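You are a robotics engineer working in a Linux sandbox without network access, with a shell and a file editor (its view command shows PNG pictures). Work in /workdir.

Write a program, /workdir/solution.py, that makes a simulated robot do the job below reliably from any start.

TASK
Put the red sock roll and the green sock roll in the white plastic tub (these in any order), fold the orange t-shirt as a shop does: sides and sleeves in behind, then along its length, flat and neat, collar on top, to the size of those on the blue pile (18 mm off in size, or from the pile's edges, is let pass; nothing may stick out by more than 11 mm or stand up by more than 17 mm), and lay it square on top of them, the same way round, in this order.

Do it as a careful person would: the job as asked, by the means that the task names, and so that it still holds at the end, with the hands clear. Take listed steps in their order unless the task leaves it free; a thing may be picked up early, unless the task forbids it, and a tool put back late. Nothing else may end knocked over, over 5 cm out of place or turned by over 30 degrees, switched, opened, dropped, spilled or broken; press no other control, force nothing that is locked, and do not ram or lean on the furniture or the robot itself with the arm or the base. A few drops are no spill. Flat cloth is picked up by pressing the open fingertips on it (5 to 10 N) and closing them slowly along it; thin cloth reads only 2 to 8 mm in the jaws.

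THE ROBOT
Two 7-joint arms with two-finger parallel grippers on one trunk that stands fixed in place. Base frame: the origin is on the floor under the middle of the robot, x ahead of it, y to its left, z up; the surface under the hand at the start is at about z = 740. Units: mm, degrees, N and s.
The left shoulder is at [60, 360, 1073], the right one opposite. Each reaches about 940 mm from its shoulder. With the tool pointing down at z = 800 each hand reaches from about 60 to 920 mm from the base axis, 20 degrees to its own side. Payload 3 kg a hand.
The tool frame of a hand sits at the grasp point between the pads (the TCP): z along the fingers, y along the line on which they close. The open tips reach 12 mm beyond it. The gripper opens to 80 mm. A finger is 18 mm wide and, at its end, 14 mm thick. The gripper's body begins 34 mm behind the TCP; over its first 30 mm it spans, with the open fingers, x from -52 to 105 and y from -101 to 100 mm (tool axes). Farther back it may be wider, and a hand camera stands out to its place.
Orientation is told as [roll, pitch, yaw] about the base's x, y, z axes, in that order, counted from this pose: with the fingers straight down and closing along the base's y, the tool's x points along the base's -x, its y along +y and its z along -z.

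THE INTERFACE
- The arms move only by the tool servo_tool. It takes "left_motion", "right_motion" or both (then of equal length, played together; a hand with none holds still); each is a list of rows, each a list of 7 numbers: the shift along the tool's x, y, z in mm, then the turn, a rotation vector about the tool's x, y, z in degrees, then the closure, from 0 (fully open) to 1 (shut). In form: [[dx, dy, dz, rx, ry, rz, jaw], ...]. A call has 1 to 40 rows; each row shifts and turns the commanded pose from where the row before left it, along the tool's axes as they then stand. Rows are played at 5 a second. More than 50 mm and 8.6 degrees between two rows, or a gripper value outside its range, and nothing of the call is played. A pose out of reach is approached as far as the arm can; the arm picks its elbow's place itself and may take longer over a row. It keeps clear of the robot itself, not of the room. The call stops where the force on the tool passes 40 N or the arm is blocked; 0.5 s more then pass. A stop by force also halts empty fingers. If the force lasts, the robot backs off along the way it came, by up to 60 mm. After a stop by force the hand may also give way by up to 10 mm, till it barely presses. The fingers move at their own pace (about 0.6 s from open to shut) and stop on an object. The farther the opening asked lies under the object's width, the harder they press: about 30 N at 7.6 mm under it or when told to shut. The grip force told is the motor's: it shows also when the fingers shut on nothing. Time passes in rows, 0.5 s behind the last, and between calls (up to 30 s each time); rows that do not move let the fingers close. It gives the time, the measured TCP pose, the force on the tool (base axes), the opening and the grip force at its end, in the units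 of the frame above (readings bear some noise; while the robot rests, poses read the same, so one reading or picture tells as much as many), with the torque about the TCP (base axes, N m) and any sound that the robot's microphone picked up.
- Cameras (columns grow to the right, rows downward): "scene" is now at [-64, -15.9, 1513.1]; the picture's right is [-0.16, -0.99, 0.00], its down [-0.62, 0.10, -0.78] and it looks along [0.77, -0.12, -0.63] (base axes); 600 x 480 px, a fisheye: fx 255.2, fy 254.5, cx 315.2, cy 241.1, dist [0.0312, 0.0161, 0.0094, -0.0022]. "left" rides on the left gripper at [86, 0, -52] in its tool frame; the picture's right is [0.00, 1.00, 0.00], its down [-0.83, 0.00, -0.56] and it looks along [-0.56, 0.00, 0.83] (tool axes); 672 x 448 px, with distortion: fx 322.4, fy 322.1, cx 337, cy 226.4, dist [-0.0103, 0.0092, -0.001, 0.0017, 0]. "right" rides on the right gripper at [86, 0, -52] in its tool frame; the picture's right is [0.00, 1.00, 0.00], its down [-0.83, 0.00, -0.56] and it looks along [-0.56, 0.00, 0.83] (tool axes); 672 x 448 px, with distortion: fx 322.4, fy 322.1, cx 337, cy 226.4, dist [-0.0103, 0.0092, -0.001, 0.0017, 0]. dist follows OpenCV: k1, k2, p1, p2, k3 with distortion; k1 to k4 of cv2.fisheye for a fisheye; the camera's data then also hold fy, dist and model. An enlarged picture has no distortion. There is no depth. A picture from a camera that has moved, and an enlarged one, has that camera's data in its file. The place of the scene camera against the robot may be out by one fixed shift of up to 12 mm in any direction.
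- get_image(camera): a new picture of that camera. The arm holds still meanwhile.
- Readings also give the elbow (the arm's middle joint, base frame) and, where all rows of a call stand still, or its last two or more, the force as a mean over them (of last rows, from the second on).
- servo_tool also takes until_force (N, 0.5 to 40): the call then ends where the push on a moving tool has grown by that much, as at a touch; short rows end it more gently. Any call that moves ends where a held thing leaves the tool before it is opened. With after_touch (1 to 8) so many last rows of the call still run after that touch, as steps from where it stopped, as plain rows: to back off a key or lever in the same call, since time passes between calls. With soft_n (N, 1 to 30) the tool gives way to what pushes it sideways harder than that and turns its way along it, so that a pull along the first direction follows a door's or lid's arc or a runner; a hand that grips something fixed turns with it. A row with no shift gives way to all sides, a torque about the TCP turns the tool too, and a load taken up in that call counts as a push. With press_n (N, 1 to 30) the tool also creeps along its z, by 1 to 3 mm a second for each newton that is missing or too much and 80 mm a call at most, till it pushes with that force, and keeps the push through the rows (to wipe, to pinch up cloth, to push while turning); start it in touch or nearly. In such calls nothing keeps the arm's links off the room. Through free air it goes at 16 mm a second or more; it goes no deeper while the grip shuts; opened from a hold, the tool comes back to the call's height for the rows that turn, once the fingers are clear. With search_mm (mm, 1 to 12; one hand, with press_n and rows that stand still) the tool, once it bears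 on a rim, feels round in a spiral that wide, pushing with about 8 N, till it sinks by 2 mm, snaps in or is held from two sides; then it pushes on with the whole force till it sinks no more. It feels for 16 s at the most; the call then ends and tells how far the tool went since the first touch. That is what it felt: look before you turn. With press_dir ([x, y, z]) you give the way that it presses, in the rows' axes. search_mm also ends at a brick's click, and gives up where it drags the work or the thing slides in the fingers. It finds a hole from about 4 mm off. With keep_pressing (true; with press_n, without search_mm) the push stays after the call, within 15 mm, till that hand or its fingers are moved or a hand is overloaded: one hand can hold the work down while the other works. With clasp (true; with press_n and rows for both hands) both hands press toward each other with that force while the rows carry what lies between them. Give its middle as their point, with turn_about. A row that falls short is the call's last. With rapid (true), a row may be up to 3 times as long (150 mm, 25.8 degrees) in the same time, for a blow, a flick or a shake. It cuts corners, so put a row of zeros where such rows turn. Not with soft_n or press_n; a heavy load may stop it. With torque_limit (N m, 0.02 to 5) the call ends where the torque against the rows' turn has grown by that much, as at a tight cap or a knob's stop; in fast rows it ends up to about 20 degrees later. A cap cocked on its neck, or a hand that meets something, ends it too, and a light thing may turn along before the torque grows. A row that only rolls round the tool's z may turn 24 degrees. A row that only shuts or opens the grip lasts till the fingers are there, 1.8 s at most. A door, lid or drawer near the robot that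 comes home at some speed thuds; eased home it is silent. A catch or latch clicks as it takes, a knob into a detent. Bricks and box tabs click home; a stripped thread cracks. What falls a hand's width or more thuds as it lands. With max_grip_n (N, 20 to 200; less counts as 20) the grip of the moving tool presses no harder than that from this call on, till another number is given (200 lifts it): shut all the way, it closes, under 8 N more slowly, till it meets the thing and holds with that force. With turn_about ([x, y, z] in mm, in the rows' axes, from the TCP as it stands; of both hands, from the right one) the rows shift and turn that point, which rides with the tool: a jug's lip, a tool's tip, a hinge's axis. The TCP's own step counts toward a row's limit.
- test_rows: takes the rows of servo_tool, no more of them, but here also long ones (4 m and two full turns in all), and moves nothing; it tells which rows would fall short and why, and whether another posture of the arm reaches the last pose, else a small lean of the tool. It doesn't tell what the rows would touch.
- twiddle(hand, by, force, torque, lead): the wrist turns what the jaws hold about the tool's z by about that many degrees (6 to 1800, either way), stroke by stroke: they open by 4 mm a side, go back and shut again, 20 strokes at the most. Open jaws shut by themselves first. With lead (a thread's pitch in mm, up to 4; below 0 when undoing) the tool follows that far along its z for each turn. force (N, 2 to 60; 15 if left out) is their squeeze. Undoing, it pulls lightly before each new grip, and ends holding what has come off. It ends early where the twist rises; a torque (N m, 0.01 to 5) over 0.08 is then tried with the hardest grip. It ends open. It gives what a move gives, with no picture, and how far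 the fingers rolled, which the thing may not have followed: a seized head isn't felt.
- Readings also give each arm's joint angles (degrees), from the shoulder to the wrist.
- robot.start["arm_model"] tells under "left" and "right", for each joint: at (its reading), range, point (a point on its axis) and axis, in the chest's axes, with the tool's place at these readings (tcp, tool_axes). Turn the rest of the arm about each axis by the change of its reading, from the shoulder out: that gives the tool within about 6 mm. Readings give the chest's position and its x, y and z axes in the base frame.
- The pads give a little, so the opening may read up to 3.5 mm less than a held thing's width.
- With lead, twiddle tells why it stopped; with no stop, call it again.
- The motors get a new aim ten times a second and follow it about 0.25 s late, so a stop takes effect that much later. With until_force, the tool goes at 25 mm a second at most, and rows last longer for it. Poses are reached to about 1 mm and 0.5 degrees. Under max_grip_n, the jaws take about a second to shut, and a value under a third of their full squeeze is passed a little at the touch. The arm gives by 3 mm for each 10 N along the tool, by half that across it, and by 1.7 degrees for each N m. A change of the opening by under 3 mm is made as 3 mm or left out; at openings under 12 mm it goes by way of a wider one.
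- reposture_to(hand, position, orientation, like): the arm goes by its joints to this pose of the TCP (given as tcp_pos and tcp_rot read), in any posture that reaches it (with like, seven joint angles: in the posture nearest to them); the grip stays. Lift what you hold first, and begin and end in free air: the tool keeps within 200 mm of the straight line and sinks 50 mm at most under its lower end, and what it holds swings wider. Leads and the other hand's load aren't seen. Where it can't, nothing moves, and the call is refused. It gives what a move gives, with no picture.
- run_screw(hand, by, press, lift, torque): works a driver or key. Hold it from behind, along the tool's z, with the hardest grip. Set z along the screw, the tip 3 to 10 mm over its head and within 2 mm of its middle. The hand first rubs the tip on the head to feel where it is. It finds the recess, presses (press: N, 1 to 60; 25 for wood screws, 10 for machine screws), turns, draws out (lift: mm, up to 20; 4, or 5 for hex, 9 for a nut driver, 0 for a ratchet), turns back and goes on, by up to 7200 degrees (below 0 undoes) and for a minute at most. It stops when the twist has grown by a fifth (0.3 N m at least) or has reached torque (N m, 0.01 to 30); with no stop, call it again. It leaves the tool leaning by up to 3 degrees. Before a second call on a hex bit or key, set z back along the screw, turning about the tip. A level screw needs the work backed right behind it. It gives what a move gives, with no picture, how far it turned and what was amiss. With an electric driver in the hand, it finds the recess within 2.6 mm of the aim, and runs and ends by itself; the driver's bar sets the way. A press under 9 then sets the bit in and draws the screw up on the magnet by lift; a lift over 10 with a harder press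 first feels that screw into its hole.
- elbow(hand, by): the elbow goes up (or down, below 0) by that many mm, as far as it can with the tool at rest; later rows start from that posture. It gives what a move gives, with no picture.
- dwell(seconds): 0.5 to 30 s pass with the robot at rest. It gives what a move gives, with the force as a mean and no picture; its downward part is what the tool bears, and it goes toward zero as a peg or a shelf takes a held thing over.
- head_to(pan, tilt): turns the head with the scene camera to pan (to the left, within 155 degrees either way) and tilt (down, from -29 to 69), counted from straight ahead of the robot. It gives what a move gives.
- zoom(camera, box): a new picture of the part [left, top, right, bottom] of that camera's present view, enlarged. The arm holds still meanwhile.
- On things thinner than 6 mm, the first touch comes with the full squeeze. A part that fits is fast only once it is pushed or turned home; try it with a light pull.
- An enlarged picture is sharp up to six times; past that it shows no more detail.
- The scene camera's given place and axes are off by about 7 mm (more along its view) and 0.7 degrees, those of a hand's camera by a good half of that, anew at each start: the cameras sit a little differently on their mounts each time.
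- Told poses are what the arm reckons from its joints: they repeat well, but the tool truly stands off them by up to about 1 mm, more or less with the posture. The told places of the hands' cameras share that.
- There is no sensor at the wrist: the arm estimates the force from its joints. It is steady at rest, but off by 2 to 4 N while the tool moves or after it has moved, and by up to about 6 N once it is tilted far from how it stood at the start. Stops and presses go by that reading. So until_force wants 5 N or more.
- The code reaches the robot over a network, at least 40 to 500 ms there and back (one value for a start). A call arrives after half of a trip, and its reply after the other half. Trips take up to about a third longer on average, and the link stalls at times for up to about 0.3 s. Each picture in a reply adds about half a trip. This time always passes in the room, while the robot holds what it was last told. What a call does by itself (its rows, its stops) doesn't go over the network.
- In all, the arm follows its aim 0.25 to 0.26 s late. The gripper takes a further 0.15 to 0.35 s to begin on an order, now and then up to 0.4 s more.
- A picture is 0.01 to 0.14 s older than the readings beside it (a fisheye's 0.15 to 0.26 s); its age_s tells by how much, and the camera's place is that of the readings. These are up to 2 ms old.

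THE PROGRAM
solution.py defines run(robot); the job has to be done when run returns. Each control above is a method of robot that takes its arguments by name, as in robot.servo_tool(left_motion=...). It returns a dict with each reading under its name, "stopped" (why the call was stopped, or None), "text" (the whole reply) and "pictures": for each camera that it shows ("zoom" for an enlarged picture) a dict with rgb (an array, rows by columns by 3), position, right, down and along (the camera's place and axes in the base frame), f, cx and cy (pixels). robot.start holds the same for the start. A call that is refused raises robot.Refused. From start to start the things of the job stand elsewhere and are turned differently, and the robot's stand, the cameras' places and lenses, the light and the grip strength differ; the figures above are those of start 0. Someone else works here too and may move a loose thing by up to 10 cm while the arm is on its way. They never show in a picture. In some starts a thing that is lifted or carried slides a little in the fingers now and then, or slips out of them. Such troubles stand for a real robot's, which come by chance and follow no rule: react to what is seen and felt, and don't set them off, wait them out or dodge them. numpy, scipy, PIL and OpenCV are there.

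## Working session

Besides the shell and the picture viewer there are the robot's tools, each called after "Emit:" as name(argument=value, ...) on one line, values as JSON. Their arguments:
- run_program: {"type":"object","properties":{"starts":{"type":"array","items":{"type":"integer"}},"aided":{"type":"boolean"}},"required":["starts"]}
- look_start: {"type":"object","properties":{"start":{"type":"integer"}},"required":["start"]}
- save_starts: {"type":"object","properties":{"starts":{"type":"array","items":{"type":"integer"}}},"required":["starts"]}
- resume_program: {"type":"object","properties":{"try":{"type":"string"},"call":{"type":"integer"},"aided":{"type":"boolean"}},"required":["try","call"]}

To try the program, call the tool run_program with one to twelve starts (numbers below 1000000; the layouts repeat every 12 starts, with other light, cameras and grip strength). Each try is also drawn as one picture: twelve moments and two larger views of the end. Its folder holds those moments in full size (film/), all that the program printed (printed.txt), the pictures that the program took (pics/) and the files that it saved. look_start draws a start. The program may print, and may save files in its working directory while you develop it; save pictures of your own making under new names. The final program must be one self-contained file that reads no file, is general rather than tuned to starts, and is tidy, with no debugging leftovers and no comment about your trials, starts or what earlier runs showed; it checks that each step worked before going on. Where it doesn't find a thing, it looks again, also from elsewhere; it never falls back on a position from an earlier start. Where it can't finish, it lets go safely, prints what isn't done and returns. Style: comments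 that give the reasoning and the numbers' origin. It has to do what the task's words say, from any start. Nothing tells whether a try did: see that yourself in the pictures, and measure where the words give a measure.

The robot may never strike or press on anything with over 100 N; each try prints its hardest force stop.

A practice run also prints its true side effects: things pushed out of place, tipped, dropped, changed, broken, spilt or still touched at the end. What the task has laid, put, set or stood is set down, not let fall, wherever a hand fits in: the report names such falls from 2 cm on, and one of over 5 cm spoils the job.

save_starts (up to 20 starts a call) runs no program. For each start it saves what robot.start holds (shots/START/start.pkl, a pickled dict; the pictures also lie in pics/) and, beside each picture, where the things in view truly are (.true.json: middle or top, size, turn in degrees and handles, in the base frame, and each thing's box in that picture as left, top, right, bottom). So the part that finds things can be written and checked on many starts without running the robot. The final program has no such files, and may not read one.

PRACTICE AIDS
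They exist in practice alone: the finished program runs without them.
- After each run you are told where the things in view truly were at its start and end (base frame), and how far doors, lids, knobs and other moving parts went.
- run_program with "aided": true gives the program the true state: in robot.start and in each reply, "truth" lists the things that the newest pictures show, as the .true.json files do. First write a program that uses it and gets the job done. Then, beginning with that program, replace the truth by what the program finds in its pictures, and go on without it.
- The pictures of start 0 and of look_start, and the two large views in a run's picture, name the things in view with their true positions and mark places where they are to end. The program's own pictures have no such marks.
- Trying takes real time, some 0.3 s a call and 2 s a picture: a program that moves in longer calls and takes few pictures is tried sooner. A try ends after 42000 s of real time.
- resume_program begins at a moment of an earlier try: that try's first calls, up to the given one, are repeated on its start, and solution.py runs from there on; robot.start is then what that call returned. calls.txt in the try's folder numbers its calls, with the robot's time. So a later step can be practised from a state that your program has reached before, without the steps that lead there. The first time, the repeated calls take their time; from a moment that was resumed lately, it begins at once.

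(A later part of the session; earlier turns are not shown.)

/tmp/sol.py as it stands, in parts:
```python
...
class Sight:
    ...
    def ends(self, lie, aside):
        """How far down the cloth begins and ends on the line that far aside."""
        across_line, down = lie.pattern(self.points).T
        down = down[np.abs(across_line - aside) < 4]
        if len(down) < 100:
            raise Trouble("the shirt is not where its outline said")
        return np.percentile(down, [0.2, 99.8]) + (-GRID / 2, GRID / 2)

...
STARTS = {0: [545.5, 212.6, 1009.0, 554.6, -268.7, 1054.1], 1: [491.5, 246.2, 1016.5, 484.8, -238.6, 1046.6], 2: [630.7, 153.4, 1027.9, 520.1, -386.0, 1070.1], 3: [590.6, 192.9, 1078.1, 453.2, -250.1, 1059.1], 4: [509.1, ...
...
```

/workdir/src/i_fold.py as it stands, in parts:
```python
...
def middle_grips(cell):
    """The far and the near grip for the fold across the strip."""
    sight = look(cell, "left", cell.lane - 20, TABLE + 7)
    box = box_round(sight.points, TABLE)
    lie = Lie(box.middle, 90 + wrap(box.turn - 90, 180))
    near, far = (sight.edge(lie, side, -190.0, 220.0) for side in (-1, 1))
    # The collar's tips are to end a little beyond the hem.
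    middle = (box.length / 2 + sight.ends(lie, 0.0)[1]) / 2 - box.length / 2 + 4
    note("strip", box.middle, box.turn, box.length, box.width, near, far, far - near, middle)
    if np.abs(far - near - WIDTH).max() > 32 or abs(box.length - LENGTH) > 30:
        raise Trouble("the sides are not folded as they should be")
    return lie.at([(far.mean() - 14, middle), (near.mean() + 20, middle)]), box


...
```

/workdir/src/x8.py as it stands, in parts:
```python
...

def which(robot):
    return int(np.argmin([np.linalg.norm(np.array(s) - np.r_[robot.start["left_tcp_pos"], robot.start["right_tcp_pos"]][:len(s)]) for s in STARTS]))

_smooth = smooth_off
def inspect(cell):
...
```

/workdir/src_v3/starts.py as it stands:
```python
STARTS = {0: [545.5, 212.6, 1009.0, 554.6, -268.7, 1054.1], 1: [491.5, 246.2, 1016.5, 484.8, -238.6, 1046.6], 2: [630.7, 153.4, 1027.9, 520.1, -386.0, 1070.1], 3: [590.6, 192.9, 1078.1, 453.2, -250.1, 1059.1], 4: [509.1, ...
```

```bash
cd /workdir; python3 - <<'E'
s=open('src/x8.py').read()
a=s.index('def which'); b=s.index('_smooth =')
s=s[:a]+'''def which(robot):
    return min(STARTS, key=lambda n: np.linalg.norm(np.array(STARTS[n]) - np.r_[robot.start["left_tcp_pos"], robot.start["right_tcp_pos"]]))

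'''+s[b:]
open('src/x8.py','w').write(s)
s=open('src/i_fold.py').read()
s=s.replace("middle = (box.length / 2 + sight.ends(lie, 0.0)[1]) / 2 - box.length / 2 + 4","middle = (sight.ends(lie, 0.0)[1] - box.length / 2) / 2 + 4")
open('src/i_fold.py','w').write(s)
E
python3 fake.py src/x8.py 2 6 8 2>&1 | cut -c1-200
```

```text
===== 2
variant 2 r 25.0
>> slide basket [1052.  240.] t=43
basket [1051.  240.] 0.0 lane 129.5
>> take_end t=66
>> lay_diagonal t=90
sleeve [[610.4 -81.4] 37.7 m0.5] [[553.5 250.2] -18.3 m4.4]
>> spread t=105
spread [[ 745.2 -128.5] 88.0 m0.5] [[ 744.  -126.6] 88.0 m0.4] 425.872 0.08
>> fold_near_side t=126
>> fold_far_side t=139
near fold [[ 667.5 -128.4] 90.0 m0.4] [-105.7 -105.7] [180.9 180.8] 0.08
strip [666.2 114.8] -90.0 483.0 213.0 [-104.3 -104.3] [104.3 104.3] [208.6 208.5] 4.0
>> slide pile [ 668. -252.] t=161
>> fold_onto_pile t=174
  !! hands 217 [ 569. -121.  920.] [ 579. -338.  924.]
packet [ 667.7 -252. ] 0.0 227.99996948242188 208.49996948242188 pile [ 669.2 -252. ] 0.0
>> slide basket [708. 198.] t=209
>> slide full pile [ 685. -526.] t=223
  !! IK right [ 545. -200.  888.] [-19. -10.  38.] err 13 3 [  20.   28.   12.  112.  138.  -33. -152.]
  !! IK right [ 559. -190.  885.] [-20.  -4.  44.] err 29 7 [  26.   32.    5.  103.  146.  -33. -168.]
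  !! IK right [ 574. -179.  882.] [-20.   1.  50.] err 47 12 [  30.   37.   -1.   95.  153.  -33. -183.]
  !! IK right [ 588. -169.  880.] [-19.   6.  57.] err 71 18 [  32.   42.   -3.   85.  157.  -33. -194.]
  !! IK right [ 602. -159.  877.] [-17.  11.  63.] err 103 26 [  29.   48.    2.   75.  155.  -33. -202.]
  !! IK right [ 617. -148.  874.] [-14.  16.  70.] err 143 37 [  26.   53.    9.   64.  151.  -33. -209.]
  !! IK right [ 631. -138.  872.] [-10.  20.  78.] err 203 53 [  18.   61.   29.   49.  138.  -33. -209.]
  !! IK right [ 645. -128.  869.] [-6. 23. 86.] err 278 74 [  10.   69.   64.   39.  113.  -33. -209.]
  !! IK right [ 660. -117.  866.] [-0. 25. 94.] err 315 91 [   4.   75.   90.   37.   97.  -33. -209.]
  !! IK right [ 660. -117.  845.] [-0. 25. 94.] err 310 89 [   5.   76.   88.   36.   97.  -33. -209.]
  !! IK right [ 660. -117.  825.] [-0. 25. 94.] err 296 87 [   7.   79.   86.   35.   98.  -33. -209.]
  !! IK right [ 660. -117.  804.] [-0. 25. 94.] err 245 88 [   8.   86.   87.   27.  104.  -33. -209.]
  !! IK right [ 660. -117.  790.] [-0. 25. 94.] err 198 83 [   9.   90.   83.   24.  104.  -33. -209.]
  !! IK right [ 660. -117.  776.] [-0. 25. 94.] err 184 85 [  10.   93.   84.   21.  108.  -33. -209.]
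  !! IK right [ 660. -117.  762.] [-0. 25. 94.] err 152 70 [   1.   84.   65.   49.   98.  -33. -191.]
  !! IK right [ 660. -126.  762.] [-0. 25. 94.] err 179 69 [   2.   87.   72.   45.   88.  -33. -201.]
  !! IK right [ 661. -135.  762.] [-0. 25. 94.] err 176 72 [   2.   87.   70.   42.   95.  -33. -197.]
  !! IK right [ 663. -156.  762.] [-0. 25. 93.] err 190 73 [  -0.   86.   72.   43.   95.  -33. -199.]
  !! IK right [ 666. -177.  762.] [-0. 25. 93.] err 263 78 [   2.   84.   80.   37.   97.  -33. -209.]
  !! IK right [ 668. -198.  762.] [-0. 25. 92.] err 267 79 [   0.   84.   80.   37.   98.  -33. -209.]
  !! IK right [ 670. -220.  762.] [-0. 25. 92.] err 267 79 [  -2.   84.   79.   37.   99.  -33. -209.]
  !! IK right [ 672. -241.  762.] [-0. 25. 91.] err 267 79 [  -5.   84.   79.   38.   99.  -33. -209.]
  !! IK right [ 675. -262.  762.] [-0. 25. 91.] err 266 80 [  -7.   84.   79.   38.  100.  -33. -209.]
  !! IK right [ 677. -283.  762.] [ 0. 25. 90.] err 266 80 [  -9.   84.   80.   38.  100.  -33. -209.]
  !! IK right [ 679. -304.  762.] [ 0. 25. 90.] err 266 81 [ -12.   84.   80.   39.  100.  -33. -209.]
  !! IK right [ 682. -325.  762.] [ 0. 25. 89.] err 266 82 [ -14.   85.   81.   39.  100.  -33. -209.]
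  !! IK right [ 684. -346.  762.] [ 0. 25. 89.] err 266 84 [ -17.   85.   83.   39.   99.  -33. -209.]
  !! IK right [ 686. -367.  762.] [ 0. 25. 88.] err 267 85 [ -19.   86.   85.   38.   98.  -33. -209.]
  !! IK right [ 688. -388.  762.] [ 0. 25. 88.] err 266 87 [ -22.   86.   86.   38.   97.  -33. -209.]
  !! IK right [ 691. -409.  762.] [-0. 25. 87.] err 265 89 [ -24.   87.   88.   38.   96.  -33. -209.]
  !! IK right [ 691. -397.  762.] [-0. 25. 87.] err 265 88 [ -22.   87.   87.   38.   97.  -33. -209.]
  !! IK right [ 691. -397.  797.] [-0. 25. 87.] err 287 93 [ -24.   84.   91.   38.   98.  -33. -209.]
  !! IK right [ 691. -397.  831.] [-0. 25. 87.] err 310 99 [ -27.   81.   96.   39.   99.  -33. -209.]
  !! IK right [ 691. -397.  866.] [-0. 25. 87.] err 333 106 [ -29.   79.  102.   39.  100.  -33. -209.]
  !! IK right [ 690. -409.  889.] [-3. 23. 79.] err 321 96 [ -30.   73.   93.   41.  104.  -33. -209.]
  !! IK right [ 688. -421.  911.] [-5. 20. 70.] err 305 86 [ -29.   68.   84.   43.  110.  -33. -209.]
  !! IK right [ 686. -432.  934.] [-6. 17. 62.] err 292 79 [ -28.   64.   76.   43.  115.  -33. -209.]
  !! IK right [ 684. -444.  957.] [-7. 15. 54.] err 284 75 [ -26.   60.   68.   42.  121.  -33. -209.]
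  !! IK right [ 682. -456.  979.] [-7. 12. 47.] err 282 74 [ -25.   56.   62.   41.  125.  -33. -209.]
  !! IK right [ 680. -467. 1002.] [-6. 10. 39.] err 286 74 [ -23.   53.   57.   38.  129.  -33. -209.]
  !! IK right [ 679. -479. 1025.] [-6.  8. 31.] err 298 77 [ -24.   51.   57.   36.  129.  -33. -207.]
  !! IK right [ 677. -491. 1047.] [-4.  7. 23.] err 319 83 [ -28.   51.   68.   35.  123.  -33. -200.]
  !! IK right [ 675. -503. 1070.] [-3.  6. 16.] err 342 89 [ -34.   50.   81.   35.  116.  -33. -192.]
  !! IK right [ 673. -514. 1092.] [-1.  6.  8.] err 364 96 [ -38.   50.   92.   35.  111.  -33. -185.]
  !! IK right [ 671. -526. 1115.] [-0.  6. -0.] err 384 102 [ -43.   50.  103.   35.  106.  -33. -177.]
back {'basket': (array([708.6, 198.2]), 2.0095536708831787), 'pile': (array([ 669.2, -252. ]), 0.0), 'tub': (array([ 934.5, -455. ]), -85.95551490783691), 'full pile': (array([ 684.7, -525.8]), -1.245
t=237
===== 6
variant 6 s 38.0
>> slide basket [1052.  466.] t=43
basket [1051.   466.5] 0.0 lane 172.99883120122678
>> take_end t=71
>> lay_diagonal t=95
sleeve [[610.4   7.6] 37.7 m2.3] [[558.7 335.8] -19.2 m5.2]
>> spread t=109
spread [[745.8 -85.1] 88.1 m0.5] [[744.  -83.1] 88.0 m0.4] 426.11 0.08
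>> fold_near_side t=131
>> fold_far_side t=145
near fold [[667.6 -84.9] 90.0 m0.4] [-105.7 -105.7] [180.9 180.8] 0.08
  !! body left [801. 387. 763.] -3
  !! body left [801. 387. 763.] -3
  !! body left [813. 387. 763.] -3
  !! body left [825. 387. 763.] -3
  !! body right [822. -40. 763.] 3
  !! body left [837. 387. 763.] -3
  !! body right [833. -40. 762.] -2
strip [666.2 158.2] -90.0 483.0 213.0 [-104.3 -104.3] [104.3 104.3] [208.6 208.5] 4.0
>> fold_onto_pile t=168
  !! hands 218 [552. -86. 921.] [ 566. -303.  925.]
packet [ 698.9 -215. ] 1.123302698135376 228.86805725097656 209.25416564941406 pile [ 700.7 -215. ] 0.971021831035614
>> slide basket [714. 466.] t=203
back {'basket': (array([714.1, 466.2]), -3.0664901733398438), 'pile': (array([ 700.7, -215. ]), 0.971021831035614), 'tub': (array([ 933.8, -177.4]), -82.87498331069946)} {'basket': (array([713.5, 466.
t=217
===== 8
variant 8 r 38.0
>> slide basket [1052.  398.] t=43
basket [1051.8  398.2] 0.0 lane 134.0
>> take_end t=70
>> lay_diagonal t=94
sleeve [[610.4 -81.4] 37.7 m0.5] [[553.7 249.8] -18.3 m4.4]
>> spread t=109
spread [[ 745.2 -124. ] 88.0 m0.5] [[ 743.9 -122.1] 87.9 m0.4] 425.874 0.08
>> fold_near_side t=130
>> fold_far_side t=144
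near fold [[ 667.6 -123.9] 90.0 m0.4] [-105.7 -105.7] [180.9 180.8] 0.08
  !! body left [801. 348. 763.] -3
  !! body left [801. 348. 763.] -3
strip [666.2 119.2] -90.0 483.0 213.0 [-104.3 -104.3] [104.3 104.3] [208.6 208.5] 4.0
>> slide pile [ 668. -247.] t=166
>> fold_onto_pile t=177
  !! hands 217 [ 569. -116.  920.] [ 579. -333.  924.]
packet [ 667.7 -247.5] 0.0 227.99996948242188 208.49996948242188 pile [ 669.2 -247.5] 0.0
>> slide basket [736. 398.] t=212
>> slide full pile [ 701. -315.] t=226
  !! IK right [ 545. -196.  888.] [-19. -10.  38.] err 14 4 [  21.   28.   12.  111.  138.  -33. -152.]
  !! IK right [ 559. -185.  885.] [-20.  -4.  44.] err 30 8 [  27.   32.    5.  103.  147.  -33. -168.]
  !! IK right [ 574. -175.  882.] [-20.   1.  50.] err 49 12 [  31.   37.   -1.   94.  154.  -33. -182.]
  !! IK right [ 588. -165.  880.] [-19.   6.  57.] err 73 19 [  32.   43.   -3.   85.  157.  -33. -194.]
  !! IK right [ 602. -154.  877.] [-17.  11.  63.] err 106 27 [  29.   48.    2.   74.  155.  -33. -201.]
  !! IK right [ 617. -144.  874.] [-14.  16.  70.] err 146 37 [  26.   54.    9.   63.  151.  -33. -209.]
  !! IK right [ 631. -133.  872.] [-10.  20.  78.] err 206 53 [  19.   61.   30.   48.  137.  -33. -209.]
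  !! IK right [ 645. -123.  869.] [-6. 23. 86.] err 280 75 [  10.   69.   65.   39.  112.  -33. -209.]
  !! IK right [ 660. -113.  866.] [-0. 25. 94.] err 287 89 [   2.   76.   88.   41.   95.  -33. -205.]
  !! IK right [ 660. -113.  845.] [-0. 25. 94.] err 308 89 [   6.   77.   88.   35.   97.  -33. -209.]
  !! IK right [ 660. -113.  825.] [-0. 25. 94.] err 289 87 [   8.   80.   87.   33.   99.  -33. -209.]
  !! IK right [ 660. -113.  804.] [-0. 25. 94.] err 213 87 [   9.   89.   86.   24.  104.  -33. -209.]
  !! IK right [ 660. -113.  790.] [-0. 25. 94.] err 194 78 [   7.   89.   81.   31.   97.  -33. -209.]
  !! IK right [ 660. -113.  776.] [-0. 25. 94.] err 194 71 [   3.   86.   75.   44.   89.  -33. -203.]
  !! IK right [ 660. -113.  762.] [-0. 25. 94.] err 196 80 [  10.   90.   76.   26.  111.  -33. -209.]
  !! IK right [ 660. -122.  762.] [-0. 25. 94.] err 198 72 [   6.   89.   77.   35.   93.  -33. -209.]
  !! IK right [ 661. -131.  762.] [-0. 25. 94.] err 184 79 [   8.   93.   80.   25.  102.  -33. -209.]
  !! IK right [ 668. -148.  762.] [ 0. 25. 94.] err 181 81 [   7.   93.   81.   24.  104.  -33. -209.]
  !! IK right [ 676. -165.  762.] [ 0. 25. 95.] err 175 82 [   5.   94.   81.   23.  106.  -33. -209.]
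  !! IK right [ 683. -181.  762.] [-0. 25. 95.] err 171 80 [   2.   94.   81.   26.  101.  -33. -209.]
  !! IK right [ 691. -198.  762.] [ 0. 25. 95.] err 167 86 [   2.   95.   83.   21.  105.  -33. -209.]
  !! IK right [ 689. -186.  762.] [ 0. 25. 95.] err 148 87 [   1.   97.   83.   22.  109.  -33. -209.]
  !! IK right [ 689. -186.  797.] [ 0. 25. 95.] err 184 89 [   2.   92.   86.   22.  105.  -33. -209.]
  !! IK right [ 689. -186.  831.] [ 0. 25. 95.] err 204 93 [  -0.   89.   90.   24.  105.  -33. -209.]
  !! IK right [ 689. -186.  866.] [ 0. 25. 95.] err 227 97 [  -2.   85.   93.   27.  105.  -33. -209.]
  !! IK right [ 688. -197.  887.] [-3. 23. 87.] err 309 89 [  -4.   73.   89.   37.   99.  -33. -209.]
  !! IK right [ 686. -208.  908.] [-5. 20. 78.] err 306 83 [  -3.   68.   80.   38.  106.  -33. -209.]
  !! IK right [ 685. -218.  928.] [-6. 18. 70.] err 293 77 [  -1.   64.   69.   38.  114.  -33. -209.]
  !! IK right [ 683. -229.  949.] [-7. 15. 62.] err 283 74 [   1.   60.   57.   37.  122.  -33. -209.]
  !! IK right [ 682. -240.  970.] [-7. 13. 55.] err 281 73 [   3.   56.   50.   36.  128.  -33. -208.]
  !! IK right [ 680. -251.  991.] [-7. 10. 47.] err 288 75 [   0.   54.   51.   36.  130.  -33. -202.]
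  !! IK right [ 679. -261. 1011.] [-6.  9. 39.] err 298 77 [  -2.   52.   54.   35.  131.  -33. -196.]
  !! IK right [ 677. -272. 1032.] [-5.  7. 31.] err 310 80 [  -6.   50.   58.   35.  130.  -33. -189.]
  !! IK right [ 676. -283. 1053.] [-4.  6. 24.] err 324 84 [ -10.   49.   65.   35.  128.  -33. -182.]
  !! IK right [ 674. -294. 1074.] [-3.  6. 16.] err 341 89 [ -15.   48.   74.   35.  124.  -33. -175.]
  !! IK right [ 673. -304. 1094.] [-1.  6.  8.] err 358 93 [ -20.   48.   84.   35.  121.  -33. -167.]
  !! IK right [ 671. -315. 1115.] [-0.  6. -0.] err 376 98 [ -25.   47.   94.   35.  117.  -33. -159.]
back {'basket': (array([736.1, 398.3]), 2.862405300140381), 'pile': (array([ 669.2, -247.5]), 0.0), 'tub': (array([ 941.8, -264. ]), 84.11400604248047), 'full pile': (array([ 703., -315.]), 0.0)} {'ba
t=238
```

```bash
cd /workdir; ls; ls src; wc -l src/*.py
```

```text
__pycache__
build.sh
colstat.py
dev.py
fake.py
kin.py
layouts.py
mkstate.py
mont.py
pics
planview.py
pv9.py
runs
shots
show.py
solution.py
src
src_v1
src_v2
src_v3
start0
t1.py
t_e.py
t_edges.py
t_face.py
t_face2.py
t_fake7.py
t_find.py
t_fit.py
t_hang.py
t_reach.py
t_tub.py
t_wood.py
view
a_head.py
b_arms.py
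base0.py
c_vision.py
d_cell.py
e_socks.py
f_outline.py
g_cloth.py
h_open.py
i_fold.py
spy.py
starts.py
state.py
x1.py
x2.py
x3.py
x4.py
x5.py
x6.py
x7.py
x8.py
   70 src/a_head.py
  174 src/b_arms.py
  117 src/base0.py
  231 src/c_vision.py
  121 src/d_cell.py
  106 src/e_socks.py
  126 src/f_outline.py
  101 src/g_cloth.py
  190 src/h_open.py
  121 src/i_fold.py
   60 src/spy.py
    1 src/starts.py
    3 src/state.py
   16 src/x1.py
   19 src/x2.py
   36 src/x3.py
   58 src/x4.py
   32 src/x5.py
   43 src/x6.py
   45 src/x7.py
   47 src/x8.py
 1717 total
```

```bash
cd /workdir; cat src/a_head.py src/b_arms.py
```

```text
"""Put two sock rolls in the tub, fold the orange t-shirt and lay it on the blue pile."""
import cv2
import numpy as np
from scipy.ndimage import map_coordinates
from scipy.optimize import least_squares
from scipy.spatial.transform import Rotation

HANDS = ("left", "right")
OTHER = {"left": "right", "right": "left"}
SIDE = {"left": 1.0, "right": -1.0}           # sign of the arm's side along the base's y

TABLE = 740.0                                 # height of the top, from the robot's description
TIPS = 12.0                                   # the finger tips reach this far beyond the TCP
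SHUT = 0.0                                    # jaw openings are given in mm throughout
OPEN = 80.0


class Trouble(Exception):
    """A step did not work and there is no safe way to go on with it."""


class Lost(Exception):
    """The shirt is out of reach for good."""


def unit(v):
    v = np.asarray(v, float)
    return v / (np.linalg.norm(v) + 1e-9)


def heading(degrees):
    return np.array([np.cos(np.radians(degrees)), np.sin(np.radians(degrees))])


def bearing(v):
    return float(np.degrees(np.arctan2(v[1], v[0])))


def across(v):
    """The flat vector a quarter turn to the left of v."""
    return np.array([-v[1], v[0]], float)


def wrap(degrees, period=360.0):
    return (degrees + period / 2) % period - period / 2


class Box:
    """An upright box on the table: middle, bearing of its length, length, width, top height."""

    def __init__(self, middle, turn, length, width, top):
        self.middle, self.turn = np.asarray(middle, float), turn
        self.length, self.width, self.top = length, width, top

    def moved(self, middle, turn):
        return Box(middle, turn, self.length, self.width, self.top)

    def local(self, points):
        d = np.asarray(points, float)[..., :2] - self.middle
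        return d @ heading(self.turn), d @ across(heading(self.turn))

    def gap(self, points):
        """Flat distance of points from the box, below zero inside it."""
        a, b = self.local(points)
        a, b = np.abs(a) - self.length / 2, np.abs(b) - self.width / 2
        return np.hypot(np.maximum(a, 0), np.maximum(b, 0)) + np.minimum(np.maximum(a, b), 0)

    def corners(self):
        a, b = heading(self.turn) * self.length / 2, across(heading(self.turn)) * self.width / 2
        return self.middle + np.array([a + b, a - b, -a - b, -a + b])


# ---------------------------------------------------------------- arms
# A pose is [x, y, z, yaw, lean x, lean y, opening]. The place is that between the finger tips.
# The fingers point down, are turned by yaw about the vertical, and their tips are then swung by
# the lean (degrees) toward that flat direction. Unlike a rotation matrix this keeps count of
# which way round the wrist is wound. The camera is on the side opposite to heading(yaw).

DOWN = np.diag([-1.0, 1.0, -1.0])             # tool axes with the fingers down and yaw 0
ROW_SHIFT, ROW_TURN = 47.0, 8.3               # just under the limits of a row, 50 mm and 8.6 degrees
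# From the arm model: the wrist centre lies 219 mm behind the tips and 88 mm to the side, and is
# 719 mm from the shoulder with the elbow straight. The margin keeps the elbow a little bent.
WRIST_BACK, WRIST_ASIDE, WRIST_REACH = 219.0, 88.0, 706.0


def shoulder(hand):
    return np.array([60.0, 360.0 * SIDE[hand], 1073.0])


def pose(xy, z, yaw=0.0, opening=OPEN, lean=(0.0, 0.0)):
    return np.array([xy[0], xy[1], z, yaw, lean[0], lean[1], opening], float)


def changed(p, xy=None, z=None, yaw=None, opening=None, lean=None):
    """A copy of pose p with the named parts replaced."""
    return pose(p[:2] if xy is None else xy, p[2] if z is None else z, p[3] if yaw is None else yaw,
                p[6] if opening is None else opening, p[4:6] if lean is None else lean)


def swing(lean):
    return Rotation.from_rotvec([lean[1], -lean[0], 0.0], degrees=True).as_matrix()


def tool_axes(p):
    return swing(p[4:6]) @ Rotation.from_euler("z", p[3], degrees=True).as_matrix() @ DOWN


def tcp(p):
    return p[:3] - TIPS * tool_axes(p)[:, 2]


def wrist_distance(hand, p):
    along = tool_axes(p)[:, 2]
    out = p[:3] - WRIST_BACK * along - shoulder(hand)
    return np.linalg.norm(out - WRIST_ASIDE * unit(out - (out @ along) * along))


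def reachable(hand, p):
    """Pose p, with the tips leaned away from the shoulder as far as the arm's length needs."""
    away = unit(p[:2] - shoulder(hand)[:2])
    for extra in range(71):
        q = changed(p, lean=p[4:6] + extra * away)
        if wrist_distance(hand, q) <= WRIST_REACH:
            return q
    raise Trouble("the %s hand cannot reach %s" % (hand, np.round(p[:3])))


def yaw_fits(hand, xy, yaw):
    """The last joint turns 209 degrees one way and 119 the other, counted from the arm's plane."""
    turn = (yaw - bearing(np.asarray(xy) - shoulder(hand)[:2])) * SIDE[hand]
    return -197.0 < turn < 107.0


# The underside of the gripper's body and of its camera, in the tool's axes.
BODY = np.array([(x, y, -34.0) for x in (-34, 0, 34) for y in np.linspace(-101, 101, 9)]
                + [(-52, y, -50.0) for y in (-40, 0, 40)]
                + [(x, y, -34.0) for x in (65, 85, 105) for y in (-25, 0, 25)])


def body_points(p):
    return tcp(p) + BODY @ tool_axes(p).T


def clearance(p, boxes):
    """Least distance of the hand, but for its tips, from the table and from the boxes on it."""
    fingers = [(x, s * (p[6] / 2 + d), z) for x in (-10, 10) for s in (-1, 1) for d, z in ((16, 0.0), (32, -22.0))]
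    points = tcp(p) + np.vstack([BODY, fingers]) @ tool_axes(p).T
    least = points[:, 2].min() - TABLE
    for box in boxes:
        least = min(least, np.maximum(box.gap(points), points[:, 2] - box.top).min())
    return least


def fitted(hand, p, boxes, room=5.0):
    """Pose p with the least added lean that lets the arm reach it and keeps the hand clear, or None."""
    steps = np.arange(-48.0, 49.0, 4.0)
    for extra in sorted(((a, b) for a in steps for b in steps), key=lambda e: np.hypot(*e)):
        q = changed(p, lean=p[4:6] + extra)
        if wrist_distance(hand, q) <= WRIST_REACH and clearance(q, boxes) >= room:
            return q
    return None


class Arms:
    """Moves both hands through poses given in the base frame."""

    def __init__(self, robot):
        self.robot = robot
        self.now = robot.start
        self.yaw = {h: 0.0 for h in HANDS}
        self.opening = {h: min(self.width(h), OPEN) for h in HANDS}

    def width(self, hand):
        return self.now[hand + "_width"]

    def force(self, hand):
        return np.array(self.now[hand + "_ft_force"], float)

    def holds(self, hand):
        """Cloth reads 2 to 8 mm in shut jaws, empty ones read 0."""
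        return self.opening[hand] == SHUT and self.width(hand) > 0.8

    def at(self, hand):
        """The measured pose, with the opening last asked for."""
        axes = Rotation.from_euler("xyz", self.now[hand + "_tcp_rot"], degrees=True).as_matrix() @ DOWN
        lean = unit(axes[:2, 2]) * np.degrees(np.arccos(np.clip(-axes[2, 2], -1, 1)))
        yaw = bearing((swing(lean).T @ axes @ DOWN)[:2, 0])
        yaw = self.yaw[hand] + wrap(yaw - self.yaw[hand])
        return np.array([*(self.now[hand + "_tcp_pos"] + TIPS * axes[:, 2]), yaw, *lean, self.opening[hand]])

    def _rows(self, hand, poses):
        rows, last = [], self.at(hand)
        for p in poses:
            axes = tool_axes(last)
            turn = Rotation.from_matrix(axes.T @ tool_axes(p)).as_rotvec(degrees=True)
            rows.append([float(v) for v in (*(axes.T @ (tcp(p) - tcp(last))), *turn, np.clip(1 - p[6] / OPEN, 0, 1))])
            last = p
        return rows

    def _leg(self, begin, end, rows, speed):
        """Equal steps for all hands from one set of poses to the next, each within a row's limits."""
        for hand in begin:
            rows = max(rows, int(np.ceil(np.linalg.norm(end[hand][:3] - begin[hand][:3]) / speed)))
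        while True:
            steps = {}
            for hand in begin:
                line = [begin[hand] + (end[hand] - begin[hand]) * k / rows for k in range(rows + 1)]
                steps[hand] = [line[0]] + [reachable(hand, p) for p in line[1:]]
            turn = max(np.degrees(Rotation.from_matrix(tool_axes(p).T @ tool_axes(q)).magnitude())
                       for s in steps.values() for p, q in zip(s, s[1:]))
            wound = max(abs(end[h][3] - begin[h][3]) / rows for h in begin)
            if max(turn, wound) <= ROW_TURN or rows > 60:
                return {hand: s[1:] for hand, s in steps.items()}
            rows += 1

    def go(self, *legs, **options):
        """Play legs, each {hand: pose} with an optional "speed" (mm a row) or least number of "rows".

        A hand that a leg does not name stays where it is. Returns False if a call was cut short.
        """
        hands = [h for h in HANDS if any(h in leg for leg in legs)]
        path = {h: [] for h in hands}
        last = {h: self.at(h) for h in hands}
        for leg in legs:
            end = {h: leg.get(h, last[h]) for h in hands}
            steps = self._leg(last, end, leg.get("rows", 1), leg.get("speed", ROW_SHIFT))
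            for hand in hands:
                path[hand] += steps[hand]
                last[hand] = steps[hand][-1]
        for k in range(0, len(path[hands[0]]), 40):
            part = {h: path[h][k:k + 40] for h in hands}
            self.now = self.robot.servo_tool(**{h + "_motion": self._rows(h, part[h]) for h in hands}, **options)
            off = {h: np.linalg.norm([tcp(p) - self.now[h + "_tcp_pos"] for p in part[h]], axis=1) for h in hands}
            cut = bool(self.now["stopped"]) or "out of reach" in self.now["text"]
            reached = int(np.argmin(sum(off.values()))) if cut else -1
            for hand in hands:
                self.yaw[hand], self.opening[hand] = part[hand][reached][3], round(part[hand][reached][6], 3)
            if cut:
                return False
        return True

    def must(self, *legs, **options):
        if not self.go(*legs, **options):
            raise Trouble("a move was cut short: %s" % (self.now["stopped"] or "out of reach"))
```

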